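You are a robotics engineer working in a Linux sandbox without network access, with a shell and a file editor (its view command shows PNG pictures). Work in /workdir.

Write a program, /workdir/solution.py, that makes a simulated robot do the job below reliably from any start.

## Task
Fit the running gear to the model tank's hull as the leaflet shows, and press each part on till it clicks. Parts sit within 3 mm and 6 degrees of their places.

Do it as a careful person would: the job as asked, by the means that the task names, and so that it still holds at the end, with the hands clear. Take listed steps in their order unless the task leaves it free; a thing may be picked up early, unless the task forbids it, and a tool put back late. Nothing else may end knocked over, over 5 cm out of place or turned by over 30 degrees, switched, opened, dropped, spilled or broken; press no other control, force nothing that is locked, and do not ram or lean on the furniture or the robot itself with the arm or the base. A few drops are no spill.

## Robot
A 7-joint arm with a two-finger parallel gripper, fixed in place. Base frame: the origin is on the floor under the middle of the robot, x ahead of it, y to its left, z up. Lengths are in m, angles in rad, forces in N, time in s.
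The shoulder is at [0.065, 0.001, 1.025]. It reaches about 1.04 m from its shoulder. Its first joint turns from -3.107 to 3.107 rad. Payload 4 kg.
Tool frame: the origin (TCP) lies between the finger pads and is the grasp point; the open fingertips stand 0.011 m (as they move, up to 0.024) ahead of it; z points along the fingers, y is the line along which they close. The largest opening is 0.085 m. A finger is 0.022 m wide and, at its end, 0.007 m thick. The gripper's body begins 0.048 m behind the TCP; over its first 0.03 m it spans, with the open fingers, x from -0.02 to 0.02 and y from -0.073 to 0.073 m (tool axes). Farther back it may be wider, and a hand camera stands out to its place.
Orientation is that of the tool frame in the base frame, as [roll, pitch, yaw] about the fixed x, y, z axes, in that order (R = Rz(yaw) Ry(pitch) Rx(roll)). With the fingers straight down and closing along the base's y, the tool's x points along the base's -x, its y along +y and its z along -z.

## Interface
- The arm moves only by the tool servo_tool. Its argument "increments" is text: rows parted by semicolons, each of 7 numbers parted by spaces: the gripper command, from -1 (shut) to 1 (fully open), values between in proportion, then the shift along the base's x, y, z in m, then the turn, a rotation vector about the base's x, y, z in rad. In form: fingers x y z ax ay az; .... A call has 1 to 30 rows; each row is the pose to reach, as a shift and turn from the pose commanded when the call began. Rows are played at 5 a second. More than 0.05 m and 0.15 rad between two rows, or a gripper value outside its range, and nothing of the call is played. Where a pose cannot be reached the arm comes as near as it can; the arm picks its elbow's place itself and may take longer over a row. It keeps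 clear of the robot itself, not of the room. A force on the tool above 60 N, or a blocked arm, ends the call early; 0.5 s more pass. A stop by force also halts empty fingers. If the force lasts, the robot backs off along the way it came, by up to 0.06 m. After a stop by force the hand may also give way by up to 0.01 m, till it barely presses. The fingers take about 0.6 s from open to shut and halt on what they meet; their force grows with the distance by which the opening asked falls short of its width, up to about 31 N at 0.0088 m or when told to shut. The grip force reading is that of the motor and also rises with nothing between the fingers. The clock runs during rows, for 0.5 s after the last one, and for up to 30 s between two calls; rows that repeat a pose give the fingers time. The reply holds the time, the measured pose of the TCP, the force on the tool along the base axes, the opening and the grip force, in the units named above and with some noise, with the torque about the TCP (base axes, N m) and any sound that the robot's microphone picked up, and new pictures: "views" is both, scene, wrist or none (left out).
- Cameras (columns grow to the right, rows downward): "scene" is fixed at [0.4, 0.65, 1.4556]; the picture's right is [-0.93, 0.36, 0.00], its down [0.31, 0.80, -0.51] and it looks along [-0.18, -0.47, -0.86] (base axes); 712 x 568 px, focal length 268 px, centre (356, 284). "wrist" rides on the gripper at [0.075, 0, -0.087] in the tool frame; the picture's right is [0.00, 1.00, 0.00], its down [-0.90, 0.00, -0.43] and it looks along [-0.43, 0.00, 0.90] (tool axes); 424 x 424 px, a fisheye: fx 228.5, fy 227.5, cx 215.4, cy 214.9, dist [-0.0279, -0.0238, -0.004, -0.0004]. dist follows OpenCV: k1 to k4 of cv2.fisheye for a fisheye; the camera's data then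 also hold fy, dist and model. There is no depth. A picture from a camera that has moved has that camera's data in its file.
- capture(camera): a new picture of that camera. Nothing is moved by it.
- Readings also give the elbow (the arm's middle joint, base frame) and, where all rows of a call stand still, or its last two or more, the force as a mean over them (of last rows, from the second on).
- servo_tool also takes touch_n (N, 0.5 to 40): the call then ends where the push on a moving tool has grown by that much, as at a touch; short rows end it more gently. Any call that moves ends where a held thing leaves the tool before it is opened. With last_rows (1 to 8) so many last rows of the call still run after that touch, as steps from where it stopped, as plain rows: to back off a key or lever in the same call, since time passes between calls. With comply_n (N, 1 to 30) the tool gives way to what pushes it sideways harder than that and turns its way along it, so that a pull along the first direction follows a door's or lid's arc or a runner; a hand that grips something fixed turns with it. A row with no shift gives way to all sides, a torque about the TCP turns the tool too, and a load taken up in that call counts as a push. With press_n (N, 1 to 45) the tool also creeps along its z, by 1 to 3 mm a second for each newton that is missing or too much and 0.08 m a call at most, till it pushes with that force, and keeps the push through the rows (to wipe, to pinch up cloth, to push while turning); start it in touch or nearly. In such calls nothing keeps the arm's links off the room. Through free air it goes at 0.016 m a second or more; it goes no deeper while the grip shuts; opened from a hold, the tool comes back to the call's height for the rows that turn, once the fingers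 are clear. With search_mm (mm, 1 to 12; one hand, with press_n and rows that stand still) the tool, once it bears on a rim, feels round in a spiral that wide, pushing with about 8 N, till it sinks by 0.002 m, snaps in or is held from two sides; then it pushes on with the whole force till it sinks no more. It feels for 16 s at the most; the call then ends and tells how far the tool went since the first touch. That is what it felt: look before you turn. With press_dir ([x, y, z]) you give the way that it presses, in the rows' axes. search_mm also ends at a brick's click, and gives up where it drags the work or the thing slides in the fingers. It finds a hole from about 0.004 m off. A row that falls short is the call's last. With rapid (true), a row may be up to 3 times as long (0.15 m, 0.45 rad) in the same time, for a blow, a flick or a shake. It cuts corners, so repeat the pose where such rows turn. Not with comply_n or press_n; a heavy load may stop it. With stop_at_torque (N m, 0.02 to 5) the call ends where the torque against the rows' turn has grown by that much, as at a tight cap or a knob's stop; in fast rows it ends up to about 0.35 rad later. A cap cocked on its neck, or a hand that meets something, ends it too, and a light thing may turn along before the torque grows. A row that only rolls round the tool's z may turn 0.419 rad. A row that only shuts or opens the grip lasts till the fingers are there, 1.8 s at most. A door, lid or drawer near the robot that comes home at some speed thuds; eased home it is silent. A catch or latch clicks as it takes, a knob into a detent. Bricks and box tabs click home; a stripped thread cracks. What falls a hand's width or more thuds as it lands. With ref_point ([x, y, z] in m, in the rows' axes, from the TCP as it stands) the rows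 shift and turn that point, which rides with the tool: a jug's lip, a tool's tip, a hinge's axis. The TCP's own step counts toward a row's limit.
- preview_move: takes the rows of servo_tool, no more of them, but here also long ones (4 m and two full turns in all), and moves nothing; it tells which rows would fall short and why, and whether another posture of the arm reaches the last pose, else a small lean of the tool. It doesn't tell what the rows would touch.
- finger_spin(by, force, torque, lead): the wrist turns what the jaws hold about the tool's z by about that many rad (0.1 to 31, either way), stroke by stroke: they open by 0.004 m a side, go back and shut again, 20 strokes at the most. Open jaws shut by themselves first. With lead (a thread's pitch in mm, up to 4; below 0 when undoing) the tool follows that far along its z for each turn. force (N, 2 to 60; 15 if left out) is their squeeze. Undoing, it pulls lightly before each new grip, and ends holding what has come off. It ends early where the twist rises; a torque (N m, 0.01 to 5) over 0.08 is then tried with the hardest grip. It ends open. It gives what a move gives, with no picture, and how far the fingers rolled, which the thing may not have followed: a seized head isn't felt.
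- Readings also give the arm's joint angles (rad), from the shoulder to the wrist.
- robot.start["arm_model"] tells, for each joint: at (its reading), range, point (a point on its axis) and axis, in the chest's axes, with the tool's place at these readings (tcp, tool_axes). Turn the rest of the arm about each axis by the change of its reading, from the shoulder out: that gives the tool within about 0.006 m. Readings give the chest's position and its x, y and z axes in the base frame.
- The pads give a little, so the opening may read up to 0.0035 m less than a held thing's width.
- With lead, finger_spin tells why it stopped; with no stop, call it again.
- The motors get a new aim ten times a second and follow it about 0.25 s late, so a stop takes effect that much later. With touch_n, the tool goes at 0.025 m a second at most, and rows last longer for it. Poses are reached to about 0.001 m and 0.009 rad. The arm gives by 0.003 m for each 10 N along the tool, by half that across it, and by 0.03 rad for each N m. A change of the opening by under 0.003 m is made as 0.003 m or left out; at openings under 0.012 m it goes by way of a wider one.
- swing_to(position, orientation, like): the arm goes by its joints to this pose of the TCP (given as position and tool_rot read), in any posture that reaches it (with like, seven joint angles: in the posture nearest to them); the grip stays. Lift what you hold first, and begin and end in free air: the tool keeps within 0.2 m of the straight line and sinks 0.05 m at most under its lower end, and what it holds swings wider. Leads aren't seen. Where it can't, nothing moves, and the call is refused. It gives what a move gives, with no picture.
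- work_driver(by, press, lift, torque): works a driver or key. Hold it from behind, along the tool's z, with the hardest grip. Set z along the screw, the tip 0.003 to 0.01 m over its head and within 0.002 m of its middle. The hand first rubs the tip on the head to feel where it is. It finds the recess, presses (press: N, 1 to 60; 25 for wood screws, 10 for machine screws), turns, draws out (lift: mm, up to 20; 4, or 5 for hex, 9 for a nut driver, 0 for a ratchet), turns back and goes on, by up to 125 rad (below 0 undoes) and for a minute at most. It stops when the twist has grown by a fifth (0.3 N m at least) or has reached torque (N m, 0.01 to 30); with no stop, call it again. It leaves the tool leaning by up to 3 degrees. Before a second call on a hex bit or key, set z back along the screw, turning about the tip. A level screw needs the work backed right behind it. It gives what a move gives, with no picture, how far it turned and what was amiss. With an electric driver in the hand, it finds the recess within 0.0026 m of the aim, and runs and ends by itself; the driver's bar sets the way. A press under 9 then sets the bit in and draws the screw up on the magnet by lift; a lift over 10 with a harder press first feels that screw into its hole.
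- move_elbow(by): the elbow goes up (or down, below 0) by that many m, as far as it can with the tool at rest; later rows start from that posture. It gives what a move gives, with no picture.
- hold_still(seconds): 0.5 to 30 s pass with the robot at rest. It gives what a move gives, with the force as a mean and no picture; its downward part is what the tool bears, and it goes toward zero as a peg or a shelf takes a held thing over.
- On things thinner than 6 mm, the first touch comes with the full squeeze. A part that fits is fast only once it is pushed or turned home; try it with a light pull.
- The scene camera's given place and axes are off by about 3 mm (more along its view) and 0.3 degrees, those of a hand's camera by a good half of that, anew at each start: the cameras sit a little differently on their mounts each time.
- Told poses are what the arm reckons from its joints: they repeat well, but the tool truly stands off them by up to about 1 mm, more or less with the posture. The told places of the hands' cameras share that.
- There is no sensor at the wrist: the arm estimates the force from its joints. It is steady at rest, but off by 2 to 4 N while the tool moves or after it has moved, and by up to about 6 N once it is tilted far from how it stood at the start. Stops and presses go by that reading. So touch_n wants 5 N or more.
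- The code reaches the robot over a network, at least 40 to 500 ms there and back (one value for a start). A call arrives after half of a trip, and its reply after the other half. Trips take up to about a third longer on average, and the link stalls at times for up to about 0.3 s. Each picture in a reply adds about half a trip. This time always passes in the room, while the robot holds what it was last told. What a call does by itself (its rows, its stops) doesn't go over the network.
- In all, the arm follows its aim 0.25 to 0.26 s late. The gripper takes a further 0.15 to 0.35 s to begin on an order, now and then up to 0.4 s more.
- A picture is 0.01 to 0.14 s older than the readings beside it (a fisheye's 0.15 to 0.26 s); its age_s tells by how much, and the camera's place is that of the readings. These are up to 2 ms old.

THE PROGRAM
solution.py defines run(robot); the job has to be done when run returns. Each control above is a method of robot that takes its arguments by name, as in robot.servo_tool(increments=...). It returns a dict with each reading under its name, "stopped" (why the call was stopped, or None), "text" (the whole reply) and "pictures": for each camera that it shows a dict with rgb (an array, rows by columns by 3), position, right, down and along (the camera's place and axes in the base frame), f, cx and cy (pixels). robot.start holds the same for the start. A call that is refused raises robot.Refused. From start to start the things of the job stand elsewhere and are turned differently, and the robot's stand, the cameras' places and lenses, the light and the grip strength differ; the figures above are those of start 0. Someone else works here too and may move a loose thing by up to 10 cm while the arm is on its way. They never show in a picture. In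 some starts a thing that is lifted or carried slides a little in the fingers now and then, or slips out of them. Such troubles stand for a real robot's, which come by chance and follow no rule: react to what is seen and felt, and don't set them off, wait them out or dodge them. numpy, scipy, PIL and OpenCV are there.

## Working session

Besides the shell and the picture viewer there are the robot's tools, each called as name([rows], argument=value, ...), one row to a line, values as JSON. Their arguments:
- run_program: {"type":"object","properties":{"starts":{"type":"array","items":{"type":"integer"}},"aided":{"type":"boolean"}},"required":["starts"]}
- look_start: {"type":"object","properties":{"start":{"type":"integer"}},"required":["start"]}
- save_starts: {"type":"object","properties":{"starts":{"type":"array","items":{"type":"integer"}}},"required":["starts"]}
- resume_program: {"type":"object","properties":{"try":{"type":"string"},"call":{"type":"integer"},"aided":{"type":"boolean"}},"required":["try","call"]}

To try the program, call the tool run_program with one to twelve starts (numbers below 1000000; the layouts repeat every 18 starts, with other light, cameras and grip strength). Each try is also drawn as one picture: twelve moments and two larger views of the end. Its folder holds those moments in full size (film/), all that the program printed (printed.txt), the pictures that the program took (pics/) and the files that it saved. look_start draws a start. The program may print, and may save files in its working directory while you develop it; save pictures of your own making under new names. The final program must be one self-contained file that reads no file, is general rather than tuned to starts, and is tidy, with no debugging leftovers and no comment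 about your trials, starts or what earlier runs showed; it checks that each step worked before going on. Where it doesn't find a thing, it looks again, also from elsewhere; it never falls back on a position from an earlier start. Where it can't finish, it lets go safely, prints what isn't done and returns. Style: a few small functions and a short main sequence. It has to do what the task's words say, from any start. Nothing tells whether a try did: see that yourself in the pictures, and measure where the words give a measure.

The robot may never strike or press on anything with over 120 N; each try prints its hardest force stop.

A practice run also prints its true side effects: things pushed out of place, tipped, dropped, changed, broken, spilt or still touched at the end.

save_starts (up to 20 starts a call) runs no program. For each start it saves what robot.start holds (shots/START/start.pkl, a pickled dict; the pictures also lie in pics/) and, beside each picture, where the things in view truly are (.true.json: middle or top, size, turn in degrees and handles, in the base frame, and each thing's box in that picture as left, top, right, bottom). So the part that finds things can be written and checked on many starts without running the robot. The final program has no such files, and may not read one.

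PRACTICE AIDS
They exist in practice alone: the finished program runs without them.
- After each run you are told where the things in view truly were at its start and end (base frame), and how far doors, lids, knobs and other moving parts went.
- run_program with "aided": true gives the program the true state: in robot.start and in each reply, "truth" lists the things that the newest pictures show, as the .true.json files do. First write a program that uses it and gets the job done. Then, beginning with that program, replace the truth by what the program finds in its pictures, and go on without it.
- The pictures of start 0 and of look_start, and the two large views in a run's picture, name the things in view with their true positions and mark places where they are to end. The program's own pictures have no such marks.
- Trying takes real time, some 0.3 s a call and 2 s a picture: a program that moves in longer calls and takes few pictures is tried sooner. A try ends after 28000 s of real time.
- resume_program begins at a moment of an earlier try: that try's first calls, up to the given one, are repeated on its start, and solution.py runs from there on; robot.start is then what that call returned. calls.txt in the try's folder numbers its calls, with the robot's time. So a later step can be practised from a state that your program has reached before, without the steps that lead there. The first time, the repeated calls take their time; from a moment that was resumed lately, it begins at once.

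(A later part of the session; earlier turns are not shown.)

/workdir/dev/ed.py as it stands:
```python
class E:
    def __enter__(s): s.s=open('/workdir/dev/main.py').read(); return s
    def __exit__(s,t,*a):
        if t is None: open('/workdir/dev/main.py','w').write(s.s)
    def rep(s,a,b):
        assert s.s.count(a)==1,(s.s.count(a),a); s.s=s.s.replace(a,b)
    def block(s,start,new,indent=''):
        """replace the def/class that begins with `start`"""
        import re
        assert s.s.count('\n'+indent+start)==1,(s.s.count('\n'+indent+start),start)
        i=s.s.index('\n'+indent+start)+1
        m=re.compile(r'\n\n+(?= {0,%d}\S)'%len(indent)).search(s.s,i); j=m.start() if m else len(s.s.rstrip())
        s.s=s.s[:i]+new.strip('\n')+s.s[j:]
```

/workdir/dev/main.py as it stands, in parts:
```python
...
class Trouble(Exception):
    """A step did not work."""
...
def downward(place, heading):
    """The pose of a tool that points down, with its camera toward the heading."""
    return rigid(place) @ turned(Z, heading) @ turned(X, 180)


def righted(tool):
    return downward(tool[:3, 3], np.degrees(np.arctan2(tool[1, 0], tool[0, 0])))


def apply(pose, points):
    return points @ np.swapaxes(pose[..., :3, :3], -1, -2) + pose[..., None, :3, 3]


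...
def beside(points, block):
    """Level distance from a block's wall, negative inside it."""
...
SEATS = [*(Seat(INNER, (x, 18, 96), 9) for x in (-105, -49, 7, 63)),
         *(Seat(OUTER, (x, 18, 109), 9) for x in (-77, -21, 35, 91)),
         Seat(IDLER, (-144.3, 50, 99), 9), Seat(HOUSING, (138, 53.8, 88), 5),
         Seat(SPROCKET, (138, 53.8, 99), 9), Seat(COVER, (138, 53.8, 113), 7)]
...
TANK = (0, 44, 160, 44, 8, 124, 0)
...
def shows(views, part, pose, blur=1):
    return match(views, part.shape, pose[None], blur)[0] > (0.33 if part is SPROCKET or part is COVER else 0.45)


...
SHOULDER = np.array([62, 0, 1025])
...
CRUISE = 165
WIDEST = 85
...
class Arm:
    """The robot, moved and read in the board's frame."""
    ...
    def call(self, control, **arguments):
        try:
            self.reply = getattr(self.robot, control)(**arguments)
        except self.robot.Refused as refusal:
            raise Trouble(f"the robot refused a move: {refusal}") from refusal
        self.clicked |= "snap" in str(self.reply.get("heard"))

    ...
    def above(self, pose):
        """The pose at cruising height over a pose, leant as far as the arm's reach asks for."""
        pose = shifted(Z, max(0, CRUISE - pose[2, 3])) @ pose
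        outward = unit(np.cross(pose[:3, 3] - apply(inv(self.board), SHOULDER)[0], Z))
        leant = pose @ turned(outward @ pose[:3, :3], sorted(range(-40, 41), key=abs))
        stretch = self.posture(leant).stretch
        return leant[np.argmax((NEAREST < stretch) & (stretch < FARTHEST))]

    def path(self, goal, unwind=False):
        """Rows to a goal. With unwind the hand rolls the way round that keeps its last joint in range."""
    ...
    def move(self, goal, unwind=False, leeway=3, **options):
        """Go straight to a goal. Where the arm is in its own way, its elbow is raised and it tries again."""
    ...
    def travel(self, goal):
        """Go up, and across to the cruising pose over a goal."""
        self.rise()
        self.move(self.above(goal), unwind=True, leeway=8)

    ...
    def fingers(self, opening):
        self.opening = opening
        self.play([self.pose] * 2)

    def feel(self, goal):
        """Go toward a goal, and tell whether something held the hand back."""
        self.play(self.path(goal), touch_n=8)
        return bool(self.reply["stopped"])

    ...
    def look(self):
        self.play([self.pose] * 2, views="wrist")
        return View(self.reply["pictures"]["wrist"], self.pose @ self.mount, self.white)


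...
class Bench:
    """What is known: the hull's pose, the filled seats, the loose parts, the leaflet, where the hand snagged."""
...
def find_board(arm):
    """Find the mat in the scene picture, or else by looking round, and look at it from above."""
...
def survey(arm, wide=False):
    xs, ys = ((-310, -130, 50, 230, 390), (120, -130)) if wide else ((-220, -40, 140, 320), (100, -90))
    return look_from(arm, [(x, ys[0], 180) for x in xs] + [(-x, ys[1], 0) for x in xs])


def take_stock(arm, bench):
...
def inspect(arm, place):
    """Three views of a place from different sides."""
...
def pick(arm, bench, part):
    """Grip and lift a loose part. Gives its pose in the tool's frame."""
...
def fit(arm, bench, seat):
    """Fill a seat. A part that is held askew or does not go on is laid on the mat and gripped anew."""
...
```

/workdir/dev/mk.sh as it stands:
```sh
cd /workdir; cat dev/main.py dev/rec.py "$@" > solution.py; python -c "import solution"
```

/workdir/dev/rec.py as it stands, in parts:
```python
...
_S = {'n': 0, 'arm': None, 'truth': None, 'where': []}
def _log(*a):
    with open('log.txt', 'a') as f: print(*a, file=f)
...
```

View /workdir/runs/015_start50/film.png

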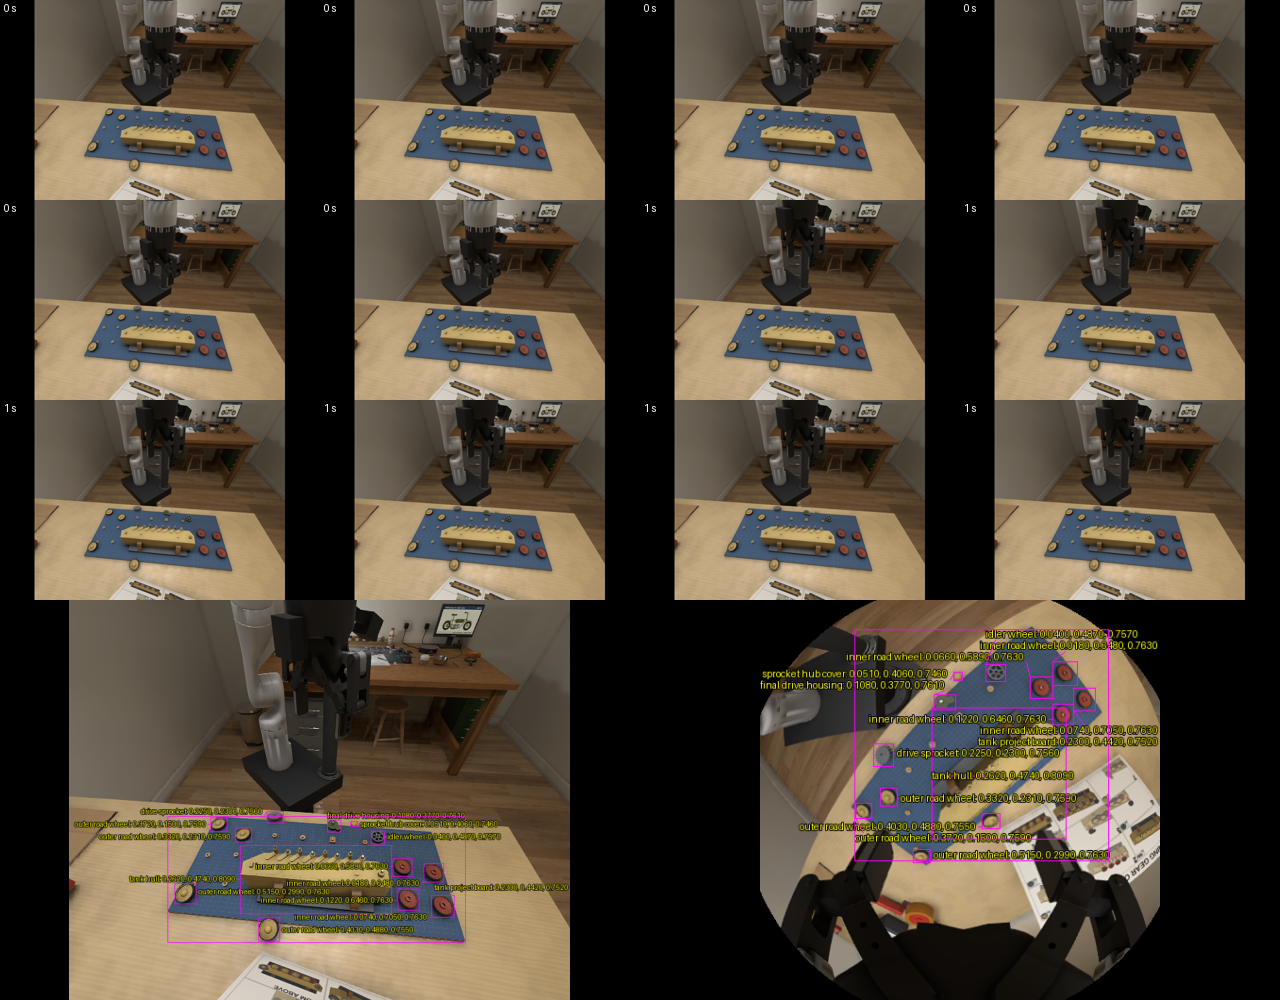

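```bash
cd /workdir && cat > /tmp/e.py <<'EOF'
from ed import E
with E() as e:
    e.block('def swing(','''
    def swing(self, goal):
        """Go toward a goal, and into a plain posture with the elbow up if the joints find a way there."""
        pose = self.board @ goal
        plain = [float(np.arctan2(*(pose[:3, 3] - SHOULDER)[1::-1])), 0.25, 0, 1.4, 0, 1.5, 0]
        angles = Rotation.from_matrix(pose[:3, :3]).as_euler("xyz").tolist()
        for _ in range(2):
            with suppress(Trouble):
                return self.call("swing_to", position=(pose[:3, 3] / 1000).tolist(), orientation=angles, like=plain)
            with suppress(Trouble):
                self.travel(goal)
''','    ')
    e.block('def rise(','''
    def rise(self):
        """Go straight up to cruising height, righting a leaning hand on the way if the arm cannot otherwise."""
        if self.pose[2, 3] < CRUISE - 9:
            try:
                self.move(self.above(self.pose), leeway=8)
            except Trouble:
                if "left the tool" in str(self.reply["stopped"]):
                    raise
                self.move(self.above(righted(self.pose)), leeway=8, touch_n=15)
''','    ')
EOF
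dev/py /tmp/e.py; sh dev/mk.sh
```

```text
(no output)
```

run_program(starts=[50,56,57,60,61,63,67,68,70,62,66,64], aided=true)

```text
start 50: the program ran to its end; ended at 610 s after 346 calls; force stops 0; side effects: none; picture: runs/017_start50/film.png
truly, at the start (base frame, m): inner road wheel middle [0.122, 0.646, 0.763], turned -45.0 degrees; outer road wheel middle [0.403, 0.488, 0.755], turned 156.0 degrees; inner road wheel middle [0.074, 0.705, 0.763], turned -45.0 degrees; outer road wheel middle [0.515, 0.299, 0.763], turned 105.0 degrees; inner road wheel middle [0.066, 0.589, 0.763], turned -45.0 degrees; outer road wheel middle [0.372, 0.15, 0.759], turned -25.0 degrees; inner road wheel middle [0.018, 0.648, 0.763], turned -45.0 degrees; outer road wheel middle [0.332, 0.231, 0.759], turned 20.0 degrees; idler wheel middle [0.04, 0.487, 0.757], turned -2.0 degrees; final drive housing middle [0.108, 0.377, 0.761], turned -68.0 degrees; drive sprocket middle [0.225, 0.23, 0.756], turned -133.0 degrees; sprocket hub cover middle [0.051, 0.406, 0.746], turned -140.0 degrees; tank hull middle [0.262, 0.474, 0.809], turned -45.0 degrees; tank project board middle [0.23, 0.442, 0.752], turned -45.0 degrees
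truly, at the end (base frame, m): inner road wheel middle [0.208, 0.49, 0.852], turned -55.0 degrees; outer road wheel middle [0.307, 0.391, 0.868], turned 106.0 degrees; inner road wheel middle [0.169, 0.529, 0.852], turned -65.0 degrees; outer road wheel middle [0.188, 0.509, 0.868], turned 72.0 degrees; inner road wheel middle [0.248, 0.45, 0.852], turned -110.0 degrees; outer road wheel middle [0.228, 0.47, 0.868], turned 0.0 degrees; inner road wheel middle [0.287, 0.41, 0.852], turned -65.0 degrees; outer road wheel middle [0.268, 0.43, 0.868], turned 45.0 degrees; idler wheel middle [0.164, 0.579, 0.856], turned -65.0 degrees; final drive housing middle [0.362, 0.387, 0.849], turned -45.0 degrees; drive sprocket middle [0.366, 0.383, 0.86], turned -100.0 degrees; sprocket hub cover middle [0.366, 0.383, 0.87], turned -89.0 degrees; tank hull middle [0.263, 0.475, 0.809], turned -45.0 degrees; tank project board middle [0.23, 0.442, 0.752], turned -45.0 degrees; tank leaflet middle [0.399, 0.741, 0.873], turned -56.0 degrees
truly, parts that move: brown carton left wall turns from 90 (shut) to 0 (open) degrees: 2 at the start, 2 to 2 on the way, 2 at the end; brown carton left bottom flap turns from 90 (shut) to 0 (open) degrees: 0 at the start, 0 to 0 on the way, 0 at the end
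idler wheel: it has moved
drive sprocket: the hand fell short of its aim (stopped in row 4: the force on the tool changed by as much as was asked; the commanded pose now lies on the row's line, as far along as the tool got)
clock 609.9 calls 345

start 56: the program ran to its end; ended at 563 s after 299 calls; force stops 0; side effects: none; picture: runs/017_start56/film.png
truly, at the start (base frame, m): inner road wheel middle [0.693, 0.22, 0.763], turned -90.0 degrees; outer road wheel middle [0.758, -0.216, 0.759], turned 13.0 degrees; inner road wheel middle [0.701, 0.296, 0.763], turned -90.0 degrees; outer road wheel middle [0.7, -0.324, 0.761], turned 93.0 degrees; inner road wheel middle [0.613, 0.22, 0.763], turned -90.0 degrees; outer road wheel middle [0.761, -0.3, 0.759], turned 89.0 degrees; inner road wheel middle [0.621, 0.296, 0.763], turned -90.0 degrees; outer road wheel middle [0.621, -0.296, 0.766], turned -90.0 degrees; idler wheel middle [0.551, 0.079, 0.757], turned -80.0 degrees; final drive housing middle [0.535, 0.283, 0.761], turned 98.0 degrees; drive sprocket middle [0.473, -0.203, 0.757], turned -114.0 degrees; sprocket hub cover middle [0.527, -0.293, 0.757], turned -2.0 degrees
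truly, at the end (base frame, m): inner road wheel middle [0.643, 0.049, 0.852], turned -100.0 degrees; outer road wheel middle [0.643, 0.077, 0.868], turned -22.0 degrees; inner road wheel middle [0.643, 0.105, 0.852], turned -160.0 degrees; outer road wheel middle [0.643, -0.035, 0.868], turned 68.0 degrees; inner road wheel middle [0.643, -0.007, 0.852], turned -90.0 degrees; outer road wheel middle [0.643, 0.021, 0.868], turned 90.0 degrees; inner road wheel middle [0.643, -0.063, 0.852], turned -90.0 degrees; outer road wheel middle [0.643, -0.091, 0.868], turned -85.0 degrees; idler wheel middle [0.675, 0.144, 0.856], turned -36.0 degrees; drive sprocket middle [0.679, -0.138, 0.86], turned -178.0 degrees; sprocket hub cover middle [0.679, -0.138, 0.87], turned 8.0 degrees; tank hull middle [0.671, 0.0, 0.809], turned -90.0 degrees; tank project board middle [0.625, 0.0, 0.752], turned -90.0 degrees; tank leaflet middle [0.977, 0.079, 0.873], turned -74.0 degrees
truly, parts that move: brown carton left top flap turns from 90 (shut) to 0 (open) degrees: 0 at the start, 0 to 0 on the way, 0 at the end; brown carton left wall turns from 90 (shut) to 0 (open) degrees: 2 at the start, 2 to 2 on the way, 2 at the end; brown carton left bottom flap turns from 90 (shut) to 0 (open) degrees: 0 at the start, 0 to 0 on the way, 0 at the end
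clock 563.4 calls 299

start 57: the program ran to its end; ended at 506 s after 289 calls; force stops 0; side effects: none; picture: runs/017_start57/film.png
truly, at the start (base frame, m): inner road wheel middle [0.228, 0.54, 0.763], turned -45.0 degrees; outer road wheel middle [0.54, 0.228, 0.766], turned -45.0 degrees; inner road wheel middle [0.18, 0.599, 0.763], turned -45.0 degrees; outer road wheel middle [0.514, 0.034, 0.756], turned -107.0 degrees; inner road wheel middle [0.172, 0.483, 0.763], turned -45.0 degrees; outer road wheel middle [0.291, 0.195, 0.759], turned -136.0 degrees; inner road wheel middle [0.124, 0.542, 0.763], turned -45.0 degrees; outer road wheel middle [0.648, 0.209, 0.759], turned -7.0 degrees; idler wheel middle [0.218, 0.648, 0.757], turned -108.0 degrees; final drive housing middle [0.291, 0.294, 0.761], turned -20.0 degrees; drive sprocket middle [0.167, 0.33, 0.761], turned 82.0 degrees; sprocket hub cover middle [0.58, 0.132, 0.757], turned 90.0 degrees; tank hull middle [0.368, 0.368, 0.809], turned -45.0 degrees; tank project board middle [0.336, 0.336, 0.752], turned -45.0 degrees
truly, at the end (base frame, m): inner road wheel middle [0.314, 0.383, 0.852], turned -55.0 degrees; outer road wheel middle [0.294, 0.403, 0.868], turned -35.0 degrees; inner road wheel middle [0.275, 0.423, 0.852], turned -95.0 degrees; outer road wheel middle [0.413, 0.284, 0.868], turned -90.0 degrees; inner road wheel middle [0.354, 0.344, 0.852], turned -100.0 degrees; outer road wheel middle [0.374, 0.324, 0.868], turned -110.0 degrees; inner road wheel middle [0.393, 0.304, 0.852], turned -55.0 degrees; outer road wheel middle [0.334, 0.364, 0.868], turned -2.0 degrees; idler wheel middle [0.27, 0.473, 0.856], turned -112.0 degrees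; drive sprocket middle [0.472, 0.277, 0.86], turned 32.0 degrees; sprocket hub cover middle [0.472, 0.277, 0.87], turned 101.0 degrees; tank hull middle [0.369, 0.369, 0.809], turned -45.0 degrees; tank project board middle [0.336, 0.336, 0.752], turned -45.0 degrees; tank leaflet middle [0.595, 0.566, 0.873], turned -61.0 degrees
truly, parts that move: brown carton left bottom flap turns from 90 (shut) to 0 (open) degrees: 0 at the start, 0 to 0 on the way, 0 at the end; brown carton left wall turns from 90 (shut) to 0 (open) degrees: 2 at the start, 2 to 2 on the way, 2 at the end
clock 506.4 calls 289

start 60: the program ran to its end; ended at 626 s after 319 calls; force stops 0; side effects: none; picture: runs/017_start60/film.png
truly, at the start (base frame, m): inner road wheel middle [0.299, 0.61, 0.763], turned -45.0 degrees; outer road wheel middle [0.64, 0.312, 0.759], turned -154.0 degrees; inner road wheel middle [0.251, 0.67, 0.763], turned -45.0 degrees; outer road wheel middle [0.536, 0.158, 0.759], turned -62.0 degrees; inner road wheel middle [0.243, 0.554, 0.763], turned -45.0 degrees; outer road wheel middle [0.593, 0.21, 0.763], turned 141.0 degrees; inner road wheel middle [0.194, 0.613, 0.763], turned -45.0 degrees; outer road wheel middle [0.687, 0.223, 0.759], turned 123.0 degrees; idler wheel middle [0.463, 0.243, 0.757], turned 99.0 degrees; final drive housing middle [0.109, 0.572, 0.761], turned -121.0 degrees; drive sprocket middle [0.215, 0.412, 0.761], turned 40.0 degrees; sprocket hub cover middle [0.315, 0.436, 0.757], turned 32.0 degrees; tank hull middle [0.439, 0.439, 0.809], turned -45.0 degrees; tank project board middle [0.407, 0.407, 0.752], turned -45.0 degrees
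truly, at the end (base frame, m): inner road wheel middle [0.385, 0.454, 0.852], turned -55.0 degrees; outer road wheel middle [0.365, 0.474, 0.868], turned -174.0 degrees; inner road wheel middle [0.345, 0.494, 0.852], turned -45.0 degrees; outer road wheel middle [0.405, 0.434, 0.868], turned -46.0 degrees; inner road wheel middle [0.425, 0.415, 0.852], turned -109.0 degrees; outer road wheel middle [0.484, 0.355, 0.868], turned 151.0 degrees; inner road wheel middle [0.464, 0.375, 0.852], turned -55.0 degrees; outer road wheel middle [0.444, 0.395, 0.868], turned 128.0 degrees; idler wheel middle [0.34, 0.544, 0.856], turned 124.0 degrees; final drive housing middle [0.539, 0.351, 0.849], turned -45.0 degrees; drive sprocket middle [0.543, 0.347, 0.86], turned 25.0 degrees; sprocket hub cover middle [0.543, 0.347, 0.87], turned 27.0 degrees; tank hull middle [0.439, 0.439, 0.809], turned -45.0 degrees; tank project board middle [0.407, 0.407, 0.752], turned -45.0 degrees; tank leaflet middle [0.536, 0.721, 0.873], turned -30.0 degrees
truly, parts that move: brown carton left top flap turns from 90 (shut) to 0 (open) degrees: 0 at the start, 0 to 0 on the way, 0 at the end
idler wheel: the hand fell short of its aim (stopped in row 1: the held thing left the tool; the commanded pose is now the measured one)
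clock 625.5 calls 319

start 61: the program ran to its end; ended at 556 s after 308 calls; force stops 0; side effects: none; picture: runs/017_start61/film.png
truly, at the start (base frame, m): inner road wheel middle [0.264, 0.575, 0.763], turned -45.0 degrees; outer road wheel middle [0.608, 0.315, 0.759], turned 108.0 degrees; inner road wheel middle [0.216, 0.634, 0.763], turned -45.0 degrees; outer road wheel middle [0.544, 0.117, 0.759], turned 26.0 degrees; inner road wheel middle [0.207, 0.518, 0.763], turned -45.0 degrees; outer road wheel middle [0.458, 0.156, 0.759], turned 108.0 degrees; inner road wheel middle [0.159, 0.578, 0.763], turned -45.0 degrees; outer road wheel middle [0.347, 0.177, 0.755], turned -135.0 degrees; idler wheel middle [0.146, 0.428, 0.757], turned -151.0 degrees; final drive housing middle [0.288, 0.241, 0.757], turned -65.0 degrees; drive sprocket middle [0.193, 0.342, 0.759], turned 43.0 degrees; sprocket hub cover middle [0.25, 0.387, 0.757], turned -86.0 degrees
truly, at the end (base frame, m): inner road wheel middle [0.35, 0.419, 0.852], turned -60.0 degrees; outer road wheel middle [0.33, 0.438, 0.868], turned 118.0 degrees; inner road wheel middle [0.31, 0.458, 0.852], turned -45.0 degrees; outer road wheel middle [0.409, 0.359, 0.868], turned 36.0 degrees; inner road wheel middle [0.389, 0.379, 0.852], turned -110.0 degrees; outer road wheel middle [0.369, 0.399, 0.868], turned 123.0 degrees; inner road wheel middle [0.429, 0.34, 0.852], turned -55.0 degrees; outer road wheel middle [0.449, 0.32, 0.868], turned -131.0 degrees; idler wheel middle [0.305, 0.508, 0.856], turned -156.0 degrees; final drive housing middle [0.504, 0.316, 0.849], turned -46.0 degrees; drive sprocket middle [0.507, 0.312, 0.86], turned -86.0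 degrees; sprocket hub cover middle [0.507, 0.312, 0.87], turned -130.0 degrees; tank hull middle [0.404, 0.404, 0.809], turned -45.0 degrees; tank project board middle [0.371, 0.371, 0.752], turned -45.0 degrees; tank leaflet middle [0.632, 0.565, 0.873], turned -32.0 degrees
clock 555.9 calls 308

start 63: the program ran to its end; ended at 551 s after 290 calls; force stops 0; side effects: none; picture: runs/017_start63/film.png
truly, at the start (base frame, m): inner road wheel middle [0.493, 0.32, 0.763], turned -90.0 degrees; outer road wheel middle [0.502, -0.094, 0.763], turned -178.0 degrees; inner road wheel middle [0.501, 0.396, 0.763], turned -90.0 degrees; outer road wheel middle [0.391, -0.214, 0.759], turned 55.0 degrees; inner road wheel middle [0.413, 0.32, 0.763], turned -90.0 degrees; outer road wheel middle [0.371, -0.129, 0.759], turned 144.0 degrees; inner road wheel middle [0.421, 0.396, 0.763], turned -90.0 degrees; outer road wheel middle [0.297, -0.089, 0.759], turned -31.0 degrees; idler wheel middle [0.316, 0.201, 0.757], turned -22.0 degrees; final drive housing middle [0.274, 0.29, 0.757], turned 171.0 degrees; drive sprocket middle [0.278, 0.011, 0.758], turned 117.0 degrees; sprocket hub cover middle [0.376, 0.143, 0.757], turned -104.0 degrees; tank hull middle [0.471, 0.1, 0.809], turned -90.0 degrees; tank project board middle [0.425, 0.1, 0.752], turned -90.0 degrees; tank leaflet middle [0.723, 0.211, 0.873], turned -99.0 degrees
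truly, at the end (base frame, m): inner road wheel middle [0.443, 0.149, 0.852], turned -100.0 degrees; outer road wheel middle [0.443, 0.177, 0.868], turned 168.0 degrees; inner road wheel middle [0.443, 0.205, 0.852], turned -110.0 degrees; outer road wheel middle [0.443, 0.009, 0.868], turned 65.0 degrees; inner road wheel middle [0.443, 0.093, 0.852], turned -150.0 degrees; outer road wheel middle [0.443, 0.065, 0.868], turned 169.0 degrees; inner road wheel middle [0.443, 0.037, 0.852], turned -110.0 degrees; outer road wheel middle [0.443, 0.121, 0.868], turned -36.0 degrees; idler wheel middle [0.475, 0.244, 0.856], turned -37.0 degrees; final drive housing middle [0.479, -0.033, 0.849], turned -88.0 degrees; drive sprocket middle [0.479, -0.038, 0.86], turned 86.0 degrees; sprocket hub cover middle [0.479, -0.038, 0.87], turned -174.0 degrees; tank hull middle [0.471, 0.1, 0.809], turned -90.0 degrees; tank project board middle [0.425, 0.1, 0.752], turned -90.0 degrees; tank leaflet middle [0.723, 0.211, 0.873], turned -99.0 degrees
truly, parts that move: brown carton left wall turns from 90 (shut) to 0 (open) degrees: 2 at the start, 2 to 2 on the way, 2 at the end
clock 550.5 calls 290

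start 67: the program ran to its end; ended at 523 s after 275 calls; force stops 0; side effects: none; picture: runs/017_start67/film.png
truly, at the start (base frame, m): inner road wheel middle [0.228, 0.61, 0.763], turned -45.0 degrees; outer road wheel middle [0.514, 0.451, 0.754], turned 113.0 degrees; inner road wheel middle [0.18, 0.67, 0.763], turned -45.0 degrees; outer road wheel middle [0.622, 0.235, 0.759], turned 128.0 degrees; inner road wheel middle [0.172, 0.554, 0.763], turned -45.0 degrees; outer road wheel middle [0.28, 0.327, 0.759], turned -18.0 degrees; inner road wheel middle [0.124, 0.613, 0.763], turned -45.0 degrees; outer road wheel middle [0.358, 0.191, 0.759], turned -90.0 degrees; idler wheel middle [0.076, 0.459, 0.754], turned -140.0 degrees; final drive housing middle [0.155, 0.369, 0.756], turned 108.0 degrees; drive sprocket middle [0.472, 0.163, 0.761], turned 118.0 degrees; sprocket hub cover middle [0.52, 0.282, 0.757], turned 35.0 degrees; tank hull middle [0.368, 0.439, 0.809], turned -45.0 degrees; tank project board middle [0.336, 0.407, 0.752], turned -45.0 degrees
truly, at the end (base frame, m): inner road wheel middle [0.314, 0.454, 0.852], turned -55.0 degrees; outer road wheel middle [0.374, 0.395, 0.868], turned 74.0 degrees; inner road wheel middle [0.275, 0.494, 0.852], turned -64.0 degrees; outer road wheel middle [0.294, 0.474, 0.868], turned 135.0 degrees; inner road wheel middle [0.354, 0.415, 0.852], turned -108.0 degrees; outer road wheel middle [0.334, 0.434, 0.868], turned 2.0 degrees; inner road wheel middle [0.393, 0.375, 0.852], turned -55.0 degrees; outer road wheel middle [0.413, 0.355, 0.868], turned -65.0 degrees; idler wheel middle [0.27, 0.544, 0.856], turned 102.0 degrees; final drive housing middle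 [0.468, 0.351, 0.849], turned -44.0 degrees; drive sprocket middle [0.472, 0.347, 0.86], turned 133.0 degrees; sprocket hub cover middle [0.472, 0.347, 0.87], turned 85.0 degrees; tank hull middle [0.369, 0.439, 0.809], turned -45.0 degrees; tank project board middle [0.336, 0.407, 0.752], turned -45.0 degrees; tank leaflet middle [0.525, 0.676, 0.873], turned -43.0 degrees
truly, parts that move: brown carton left top flap turns from 90 (shut) to 0 (open) degrees: 0 at the start, 0 to 0 on the way, 0 at the end
clock 523.4 calls 275

start 68: the program ran to its end; ended at 493 s after 289 calls; force stops 0; side effects: none; picture: runs/017_start68/film.png
truly, at the start (base frame, m): inner road wheel middle [0.122, 0.646, 0.763], turned -45.0 degrees; outer road wheel middle [0.403, 0.488, 0.755], turned 156.0 degrees; inner road wheel middle [0.074, 0.705, 0.763], turned -45.0 degrees; outer road wheel middle [0.515, 0.299, 0.763], turned 105.0 degrees; inner road wheel middle [0.066, 0.589, 0.763], turned -45.0 degrees; outer road wheel middle [0.372, 0.15, 0.759], turned -25.0 degrees; inner road wheel middle [0.018, 0.648, 0.763], turned -45.0 degrees; outer road wheel middle [0.332, 0.231, 0.759], turned 20.0 degrees; idler wheel middle [0.04, 0.487, 0.757], turned -2.0 degrees; final drive housing middle [0.108, 0.377, 0.761], turned -68.0 degrees; drive sprocket middle [0.225, 0.23, 0.756], turned -133.0 degrees; sprocket hub cover middle [0.051, 0.406, 0.746], turned -140.0 degrees; tank hull middle [0.262, 0.474, 0.809], turned -45.0 degrees; tank project board middle [0.23, 0.442, 0.752], turned -45.0 degrees
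truly, at the end (base frame, m): inner road wheel middle [0.208, 0.49, 0.852], turned -55.0 degrees; outer road wheel middle [0.307, 0.391, 0.868], turned 107.0 degrees; inner road wheel middle [0.168, 0.529, 0.852], turned 75.0 degrees; outer road wheel middle [0.188, 0.509, 0.868], turned 166.0 degrees; inner road wheel middle [0.248, 0.45, 0.852], turned -55.0 degrees; outer road wheel middle [0.228, 0.47, 0.868], turned -35.0 degrees; inner road wheel middle [0.287, 0.41, 0.852], turned -55.0 degrees; outer road wheel middle [0.267, 0.43, 0.868], turned 5.0 degrees; idler wheel middle [0.163, 0.579, 0.856], turned -21.0 degrees; drive sprocket middle [0.366, 0.383, 0.86], turned -138.0 degrees; sprocket hub cover middle [0.366, 0.383, 0.87], turned 125.0 degrees; tank hull middle [0.262, 0.475, 0.809], turned -45.0 degrees; tank project board middle [0.23, 0.442, 0.752], turned -45.0 degrees; tank leaflet middle [0.399, 0.741, 0.873], turned -56.0 degrees
truly, parts that move: brown carton left wall turns from 90 (shut) to 0 (open) degrees: 2 at the start, 2 to 2 on the way, 2 at the end; brown carton left top flap turns from 90 (shut) to 0 (open) degrees: 0 at the start, 0 to 0 on the way, 0 at the end; brown carton left bottom flap turns from 90 (shut) to 0 (open) degrees: 0 at the start, 0 to 0 on the way, 0 at the end; brown carton front bottom flap turns from 90 (shut) to 0 (open) degrees: 0 at the start, 0 to 0 on the way, 0 at the end
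clock 493.3 calls 289

start 70: the program ran to its end; ended at 566 s after 306 calls; force stops 0; side effects: none; picture: runs/017_start70/film.png
truly, at the start (base frame, m): inner road wheel middle [0.593, 0.22, 0.763], turned -90.0 degrees; outer road wheel middle [0.685, -0.128, 0.754], turned -17.0 degrees; inner road wheel middle [0.601, 0.296, 0.763], turned -90.0 degrees; outer road wheel middle [0.402, -0.247, 0.759], turned -66.0 degrees; inner road wheel middle [0.513, 0.22, 0.763], turned -90.0 degrees; outer road wheel middle [0.448, -0.078, 0.759], turned -127.0 degrees; inner road wheel middle [0.521, 0.296, 0.763], turned -90.0 degrees; outer road wheel middle [0.551, -0.224, 0.759], turned 98.0 degrees; idler wheel middle [0.45, 0.337, 0.754], turned 93.0 degrees; final drive housing middle [0.434, 0.213, 0.761], turned -82.0 degrees; drive sprocket middle [0.403, 0.107, 0.761], turned 175.0 degrees; sprocket hub cover middle [0.399, -0.187, 0.757], turned 43.0 degrees; tank hull middle [0.571, 0.0, 0.809], turned -90.0 degrees; tank project board middle [0.525, 0.0, 0.752], turned -90.0 degrees
truly, at the end (base frame, m): inner road wheel middle [0.543, 0.049, 0.852], turned -100.0 degrees; outer road wheel middle [0.543, -0.091, 0.868], turned 58.0 degrees; inner road wheel middle [0.543, 0.105, 0.852], turned -91.0 degrees; outer road wheel middle [0.543, 0.077, 0.868], turned -51.0 degrees; inner road wheel middle [0.543, -0.007, 0.852], turned -94.0 degrees; outer road wheel middle [0.543, 0.021, 0.868], turned -178.0 degrees; inner road wheel middle [0.543, -0.063, 0.852], turned -100.0 degrees; outer road wheel middle [0.543, -0.035, 0.868], turned 143.0 degrees; idler wheel middle [0.575, 0.144, 0.856], turned 107.0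 degrees; final drive housing middle [0.579, -0.133, 0.849], turned -89.0 degrees; drive sprocket middle [0.58, -0.138, 0.86], turned 150.0 degrees; sprocket hub cover middle [0.58, -0.138, 0.87], turned 47.0 degrees; tank hull middle [0.571, 0.0, 0.809], turned -90.0 degrees; tank project board middle [0.525, 0.0, 0.752], turned -90.0 degrees; tank leaflet middle [0.877, -0.015, 0.873], turned -89.0 degrees
outer road wheel: it has moved
clock 566.3 calls 306

start 62: the program ran to its end; ended at 570 s after 315 calls; force stops 0; side effects: none; picture: runs/017_start62/film.png
truly, at the start (base frame, m): inner road wheel middle [0.493, 0.22, 0.763], turned -90.0 degrees; outer road wheel middle [0.493, -0.22, 0.766], turned -90.0 degrees; inner road wheel middle [0.501, 0.296, 0.763], turned -90.0 degrees; outer road wheel middle [0.552, -0.301, 0.759], turned -155.0 degrees; inner road wheel middle [0.413, 0.22, 0.763], turned -90.0 degrees; outer road wheel middle [0.323, -0.104, 0.759], turned 117.0 degrees; inner road wheel middle [0.421, 0.296, 0.763], turned -90.0 degrees; outer road wheel middle [0.397, -0.28, 0.763], turned -109.0 degrees; idler wheel middle [0.296, 0.138, 0.757], turned -151.0 degrees; final drive housing middle [0.315, 0.057, 0.761], turned 89.0 degrees; drive sprocket middle [0.291, -0.173, 0.761], turned 103.0 degrees; sprocket hub cover middle [0.327, -0.273, 0.757], turned -146.0 degrees; tank hull middle [0.471, 0.0, 0.809], turned -90.0 degrees; tank project board middle [0.425, 0.0, 0.752], turned -90.0 degrees; tank leaflet middle [0.774, -0.117, 0.873], turned -69.0 degrees
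truly, at the end (base frame, m): inner road wheel middle [0.443, 0.049, 0.852], turned -90.0 degrees; outer road wheel middle [0.443, 0.021, 0.868], turned -75.0 degrees; inner road wheel middle [0.443, 0.105, 0.852], turned -95.0 degrees; outer road wheel middle [0.443, 0.077, 0.868], turned -145.0 degrees; inner road wheel middle [0.443, -0.007, 0.852], turned -155.0 degrees; outer road wheel middle [0.443, -0.035, 0.868], turned 122.0 degrees; inner road wheel middle [0.443, -0.063, 0.852], turned -100.0 degrees; outer road wheel middle [0.443, -0.091, 0.868], turned -124.0 degrees; idler wheel middle [0.475, 0.144, 0.856], turned -158.0 degrees; drive sprocket middle [0.479, -0.138, 0.86], turned 111.0 degrees; sprocket hub cover middle [0.479, -0.138, 0.87], turned -146.0 degrees; tank hull middle [0.471, 0.0, 0.809], turned -90.0 degrees; tank project board middle [0.425, 0.0, 0.752], turned -90.0 degrees; tank leaflet middle [0.774, -0.117, 0.873], turned -69.0 degrees
drive sprocket: the hand fell short of its aim (stopped in row 4: the held thing left the tool; the commanded pose is now the measured one)
clock 570.3 calls 315

start 66: the program ran to its end; ended at 593 s after 318 calls; force stops 0; side effects: none; picture: runs/017_start66/film.png
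truly, at the start (base frame, m): inner road wheel middle [0.543, 0.22, 0.763], turned -90.0 degrees; outer road wheel middle [0.641, -0.233, 0.748], turned 83.0 degrees; inner road wheel middle [0.551, 0.296, 0.763], turned -90.0 degrees; outer road wheel middle [0.421, -0.15, 0.759], turned 103.0 degrees; inner road wheel middle [0.463, 0.22, 0.763], turned -90.0 degrees; outer road wheel middle [0.315, -0.059, 0.754], turned -112.0 degrees; inner road wheel middle [0.471, 0.296, 0.763], turned -90.0 degrees; outer road wheel middle [0.467, -0.347, 0.754], turned 31.0 degrees; idler wheel middle [0.338, 0.115, 0.757], turned 28.0 degrees; final drive housing middle [0.358, 0.25, 0.761], turned 127.0 degrees; drive sprocket middle [0.392, -0.237, 0.761], turned -3.0 degrees; sprocket hub cover middle [0.49, -0.204, 0.757], turned 150.0 degrees; tank hull middle [0.521, 0.0, 0.809], turned -90.0 degrees; tank project board middle [0.475, 0.0, 0.752], turned -90.0 degrees; tank leaflet middle [0.812, 0.07, 0.873], turned -97.0 degrees
truly, at the end (base frame, m): inner road wheel middle [0.493, 0.049, 0.852], turned -101.0 degrees; outer road wheel middle [0.493, 0.021, 0.868], turned 148.0 degrees; inner road wheel middle [0.493, 0.105, 0.852], turned -90.0 degrees; outer road wheel middle [0.493, 0.077, 0.868], turned -157.0 degrees; inner road wheel middle [0.493, -0.007, 0.852], turned -155.0 degrees; outer road wheel middle [0.493, -0.035, 0.868], turned 156.0 degrees; inner road wheel middle [0.493, -0.063, 0.852], turned -100.0 degrees; outer road wheel middle [0.493, -0.091, 0.868], turned 49.0 degrees; idler wheel middle [0.525, 0.144, 0.856], turned 28.0 degrees; drive sprocket middle [0.529, -0.138, 0.86], turned 8.0 degrees; sprocket hub cover middle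 [0.529, -0.138, 0.87], turned 130.0 degrees; tank hull middle [0.521, 0.0, 0.809], turned -90.0 degrees; tank project board middle [0.475, 0.0, 0.752], turned -90.0 degrees; tank leaflet middle [0.812, 0.07, 0.873], turned -97.0 degrees
truly, parts that move: brown carton left top flap turns from 90 (shut) to 0 (open) degrees: 0 at the start, 0 to 0 on the way, 0 at the end; brown carton left wall turns from 90 (shut) to 0 (open) degrees: 2 at the start, 2 to 2 on the way, 2 at the end; brown carton left bottom flap turns from 90 (shut) to 0 (open) degrees: 0 at the start, 0 to 0 on the way, 0 at the end
outer road wheel: it has moved
clock 592.7 calls 318

start 64: the program ran to its end; ended at 605 s after 310 calls; force stops 0; side effects: none; picture: runs/017_start64/film.png
truly, at the start (base frame, m): inner road wheel middle [0.228, 0.681, 0.763], turned -45.0 degrees; outer road wheel middle [0.598, 0.426, 0.756], turned 7.0 degrees; inner road wheel middle [0.18, 0.74, 0.763], turned -45.0 degrees; outer road wheel middle [0.563, 0.28, 0.763], turned -69.0 degrees; inner road wheel middle [0.172, 0.624, 0.763], turned -45.0 degrees; outer road wheel middle [0.393, 0.272, 0.759], turned -42.0 degrees; inner road wheel middle [0.124, 0.684, 0.763], turned -45.0 degrees; outer road wheel middle [0.687, 0.348, 0.754], turned -61.0 degrees; idler wheel middle [0.111, 0.513, 0.757], turned -62.0 degrees; final drive housing middle [0.087, 0.591, 0.761], turned -58.0 degrees; drive sprocket middle [0.268, 0.392, 0.761], turned 27.0 degrees; sprocket hub cover middle [0.464, 0.341, 0.757], turned 80.0 degrees
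truly, at the end (base frame, m): inner road wheel middle [0.314, 0.525, 0.852], turned 0.0 degrees; outer road wheel middle [0.334, 0.505, 0.868], turned 8.0 degrees; inner road wheel middle [0.275, 0.564, 0.852], turned -135.0 degrees; outer road wheel middle [0.374, 0.466, 0.868], turned -114.0 degrees; inner road wheel middle [0.354, 0.485, 0.852], turned -50.0 degrees; outer road wheel middle [0.294, 0.545, 0.868], turned -51.0 degrees; inner road wheel middle [0.393, 0.446, 0.852], turned -55.0 degrees; outer road wheel middle [0.413, 0.426, 0.868], turned -50.0 degrees; idler wheel middle [0.27, 0.615, 0.856], turned -76.0 degrees; final drive housing middle [0.468, 0.422, 0.849], turned -46.0 degrees; drive sprocket middle [0.472, 0.418, 0.86], turned 7.0 degrees; sprocket hub cover middle [0.472, 0.418, 0.87], turned 80.0 degrees; tank hull middle [0.369, 0.51, 0.809], turned -45.0 degrees; tank project board middle [0.336, 0.477, 0.752], turned -45.0 degrees; tank leaflet middle [0.609, 0.679, 0.873], turned -35.0 degrees
clock 604.7 calls 310
```

```bash
cd /workdir; cp dev/main.py dev/main_v4.py; cat > dev/sum <<'EOF'
#!/bin/sh
for d in /workdir/runs/$1_*; do echo $(basename $d) sag $(grep -h "^sag" $d/log.txt | awk '$3>1.6{print $3}') snaps $(grep -c snap $d/log.txt) search $(grep -c search_mm $d/log.txt) top $(grep -c ^push_from $d/log.txt) elbow $(grep -c move_ $d/log.txt) lay $(grep -c ^lay_down $d/log.txt) thud $(grep -c thud $d/log.txt) body $(grep -c "robot's body" $d/log.txt) false $(grep -c "^shows.*False" $d/log.txt); done
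EOF
chmod +x dev/sum; dev/sum 017; dev/lg 017_start50 0 4; for s in 50 60 62; do echo == $s; grep -h -B3 -A2 "TROUBLE the hand" runs/017_start$s/log.txt | sed 's/  */ /g' | cut -c1-130; done; grep -h "recognise.*idler" runs/017_start60/log.txt;  grep -h "recognise.*drive spr" runs/017_start62/log.txt runs/017_start50/log.txt
```

```text
017_start50 sag snaps 12 search 2 top 1 elbow 0 lay 1 thud 1 body 0 false 1
017_start56 sag snaps 12 search 1 top 1 elbow 0 lay 1 thud 0 body 0 false 0
017_start57 sag snaps 12 search 0 top 0 elbow 0 lay 1 thud 0 body 0 false 0
017_start60 sag snaps 12 search 0 top 0 elbow 0 lay 1 thud 0 body 0 false 0
017_start61 sag snaps 12 search 0 top 0 elbow 0 lay 2 thud 0 body 0 false 0
017_start62 sag snaps 12 search 1 top 1 elbow 0 lay 0 thud 1 body 0 false 0
017_start63 sag snaps 12 search 1 top 0 elbow 0 lay 1 thud 0 body 0 false 0
017_start64 sag snaps 12 search 0 top 1 elbow 0 lay 2 thud 0 body 0 false 0
017_start66 sag snaps 12 search 0 top 0 elbow 0 lay 1 thud 0 body 0 false 1
017_start67 sag 4.0 snaps 12 search 1 top 0 elbow 0 lay 0 thud 0 body 0 false 0
017_start68 sag snaps 12 search 0 top 0 elbow 0 lay 1 thud 0 body 0 false 0
017_start70 sag snaps 12 search 0 top 1 elbow 0 lay 0 thud 0 body 0 false 1
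 #1 4s [0.2 -74.9 350.] t0>-42 h90 w85.1/0 f[1.5 -1.1 0.8] q [0.2 1.5 -0.4]
 #2 5s swing [0.1 -74.8 349.8] t0>-36 h90 w85.1/0 f[1.4 -1.1 0.8] position orientation like q [0.2 1.5 -0.4]
 #3 6s [0.1 -74.8 349.8] t0>-36 h90 w85.1/0 f[1.5 -1.1 0.8] views q [0.2 1.5 -0.4]
find_board (1.0) None
 #4 10s [-220.1 99.6 164.5] t1>-142 h180 w85.1/0 f[2. -0.3 0.9] q [-0.1 1.5 0.9]
== 50
 #278 485s servo [ 140.8 -153. 165.1] t14>-168 h127 w44.9/35 f[ 1.6 -0.1 0.5] q [-0.4 0.9 -0.1]
 #279 486s servo [ 166.9 -106.4 164.1] t15>140 h140 w33.6/0 f[1.5 0.4 1.3] stopped in row 4: the held thing left the tool; the com
 #280 492s servo [ 166. -106.9 46.2] t15>140 h140 w0.0/26 f[ 1.5 -0.9 2.9] touch_n stopped in row 4: the force on the tool changed
lay_down TROUBLE the hand fell short of its aim (stopped in row 4: the force on the tool changed by as much as was asked; the comm
 #281 494s servo [ 166. -106.8 46.5] t15>140 h140 w8.0/0 f[1.6 0. 2.1] q [-0.4 0.8 0.2]
 #282 495s servo [ 166.4 -106.3 164.9] t15>141 h140 w8.0/0 f[ 0.4 -0.9 -0.4] q [-0.5 1.1 0.4]
== 60
pick (1.3) hold [-0.3 0. 25.5] t0>121 h-60
choose (0.0) [-144.1 49.9 124.5] t0>-121 h-0 cost 0.0 strain 0.0 overlap 0.0
 #198 384s servo [156.1 -75.4 46.3] t2>50 h-15 w0.0/22 f[-0.7 0.1 -0.5] stopped in row 1: the held thing left the tool; the comman
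put_on TROUBLE the hand fell short of its aim (stopped in row 1: the held thing left the tool; the commanded pose is now the measu
 #199 386s servo [156.1 -75.4 46.2] t2>50 h-15 w7.9/0 f[-0.6 0.2 -0.4] q [ 0.4 0.8 -1.3]
 #200 387s servo [156.4 -75.7 165.4] t2>50 h-15 w7.9/0 f[-0.4 -0.1 0.3] q [ 0.4 1.1 -1.3]
== 62
choose (0.0) [137.8 53.8 123. ] t0>-106 h180 cost 0.0 strain 0.0 overlap 0.0
 #254 460s servo [ 173.3 -133.3 165.4] t1>-168 h170 w44.8/37 f[ 0.4 0.9 -0.3] q [0.3 0.8 2.1]
 #255 461s servo [152. -20.9 164.5] t1>111 h176 w8.4/3 f[ 0.8 -0.1 -0.1] stopped in row 4: the held thing left the tool; the comma
put_on TROUBLE the hand fell short of its aim (stopped in row 4: the held thing left the tool; the commanded pose is now the measu
 #256 463s servo [152.2 -21.2 164.3] t0>117 h176 w16.0/0 f[ 0.6 -0.5 0.6] q [0.2 0.9 2. ]
 #257 466s servo [-220.1 100.9 165.3] t0>38 h180 w85.3/0 f[ 0.9 0.3 -1.3] q [0.1 1.1 1.2]
recognise (0.9) idler wheel [156.1 -75.7   6.6] t2>80 h45 s0.64 TRUE [155.6 -75.5   6.5] t0 yaw144
recognise (0.7) idler wheel [155.7 -75.6   6.5] t2>41 h45 s0.64 TRUE [155.6 -75.5   6.5] t0 yaw144
recognise (0.7) drive sprocket [ 173.2 -133.    10.4] t1>-134 h-90 s0.53 TRUE [ 173.1 -134.    10.1] t0 yaw-167
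recognise (0.7) drive sprocket [160.4 -74.6  10.8] t2>42 h135 s0.54 TRUE [160.1 -74.   10.1] t0 yaw-168
recognise (0.7) drive sprocket [ 145.9 -152.8    5.9] t20>-90 h-90 s0.43 TRUE [ 145.9 -153.5    5.5] t19 yaw-88
recognise (0.7) drive sprocket [164.5 -99.8  10.7] t2>-82 h45 s0.50 TRUE [164.2 -99.8  10.5] t0 yaw-80
```

View /workdir/runs/017_start62/film.png

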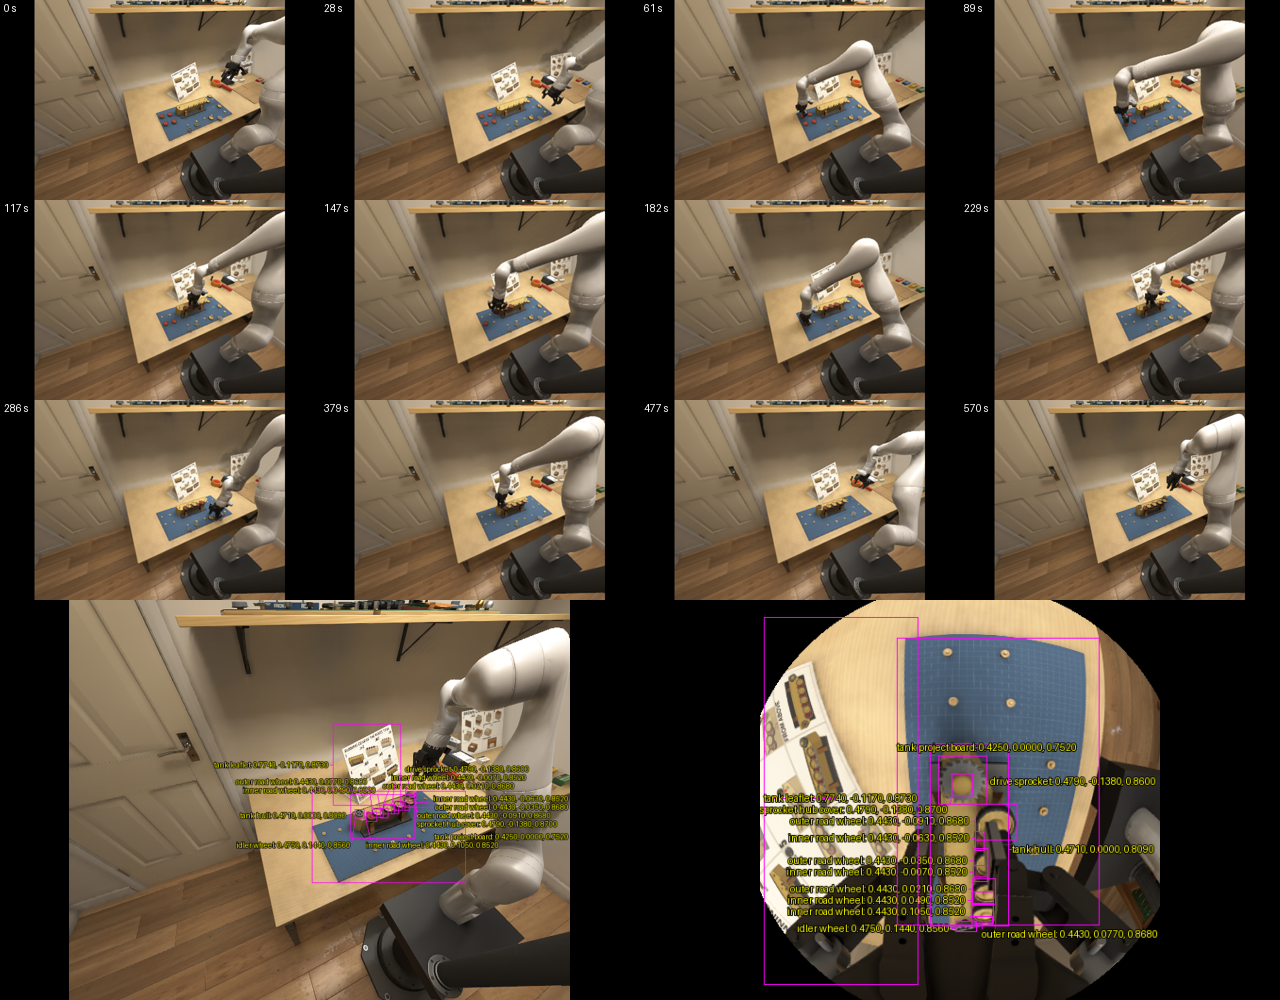

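```bash
cd /workdir && cat > /tmp/e.py <<'EOF'
from ed import E
with E() as e:
    e.rep('''    """A step did not work."""
''','''    """A step did not work."""


class Shortfall(Trouble):
    """The hand did not get where it was sent."""
''')
    e.rep('''        self.clicked |= "snap" in str(self.reply.get("heard"))
''','''        self.clicked |= "snap" in str(self.reply.get("heard"))
        if "left the tool" in str(self.reply["stopped"]) and not self.clicked:
            raise Trouble("it has slipped out")
''')
    e.rep('raise Trouble(f"the hand fell short','raise Shortfall(f"the hand fell short')
    e.rep('''            except Trouble:
                if "left the tool" in str(self.reply["stopped"]):
                    raise
''','''            except Shortfall:
''')
    e.rep('''    arm.clicked = False
    arm.feel(goal)''','''    arm.feel(goal)''')
    e.rep("part, hold, bench.snags = seat.part, None, []","part, hold, bench.snags, arm.clicked = seat.part, None, [], False")
EOF
dev/py /tmp/e.py; cat > dev/x_drop.py <<'EOF'

def run(robot):
    a, b = Arm(robot), Bench()
    rng = np.random.default_rng(int(abs(robot.start['pictures']['wrist']['rgb'].astype(int).sum())))
    find_board(a); take_stock(a, b)
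    k = rng.choice([0, 2, 4, 5, 7, 8, 8, 8])
    for s in SEATS[:k]: fit(a, b, s)
    todo = SEATS[k:k + 5]; out = []
    for s in todo:
        try:
            a.clicked = False
            hold = pick(a, b, s.part); a.rise()
            goal = righted(a.pose); goal[:2, 3] = s.place[:2]
            if s.part.radius != 21.8 and rng.random() < .6: goal[:2, 3] = rng.uniform(-150, 150), 50
            rows = a.path(a.above(goal)); near = np.flatnonzero(beside(rows[:, :3, 3], TANK) < 25); j = rng.choice(near) + 1
            rows = np.concatenate([rows[:j + 2], rows[min(j + 1, len(rows) - 1)][None].repeat(3, 0)])
            start, poses = a.board @ a.pose, a.board @ rows
            turns = Rotation.from_matrix(poses[:, :3, :3] @ start[:3, :3].T).as_rotvec()
            g = np.where(np.arange(len(rows)) >= j - 1, (2 * s.part.radius + 8) * 2 / WIDEST - 1, (2 * s.part.radius - 8) * 2 / WIDEST - 1)
            R = np.c_[g, (poses - start)[:, :3, 3] / 1000, turns]
            with suppress(Trouble): a.call('servo_tool', increments=';'.join(' '.join('%.5f' % v for v in r) for r in R))
            a.opening = WIDEST
            before = [t for t in _S['truth'] if t['name'] == s.part.name]
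            x = rows[j - 1, 0, 3]
            with suppress(Trouble): a.travel(downward((x * .7, 30, 300), 0 if a.pose[0, 0] > 0 else 180))
            a.call('hold_still', seconds=2); a.look()
            T = [t for t in a.reply['truth'] if t['name'] == s.part.name]
            c = apply(inv(a.board), np.array([t['centre'] for t in T]) * 1000)
            old = np.array([p for q, p in b.loose if q is s.part] + [np.add(f.place, (0, 0, 6)) for f in b.fitted if f.part is s.part] + [o[1] for o in out if o[0] == s.part.name] + [(9e3, 0, 0)])
            i = norm(c[:, None] - old, axis=2).min(1).argmax()
            inspect(a, c[i]); out.append((s.part.name, c[i], T[i]['tilt'], T[i]['yaw'], _S['n'], k))
            _pk.dump(out, open('drops.pk', 'wb'))
        except Exception as e: _log(_tb.format_exc()); a.fingers(WIDEST)
    survey(a)
EOF
sh dev/mk.sh dev/x_drop.py
```

```text
(no output)
```

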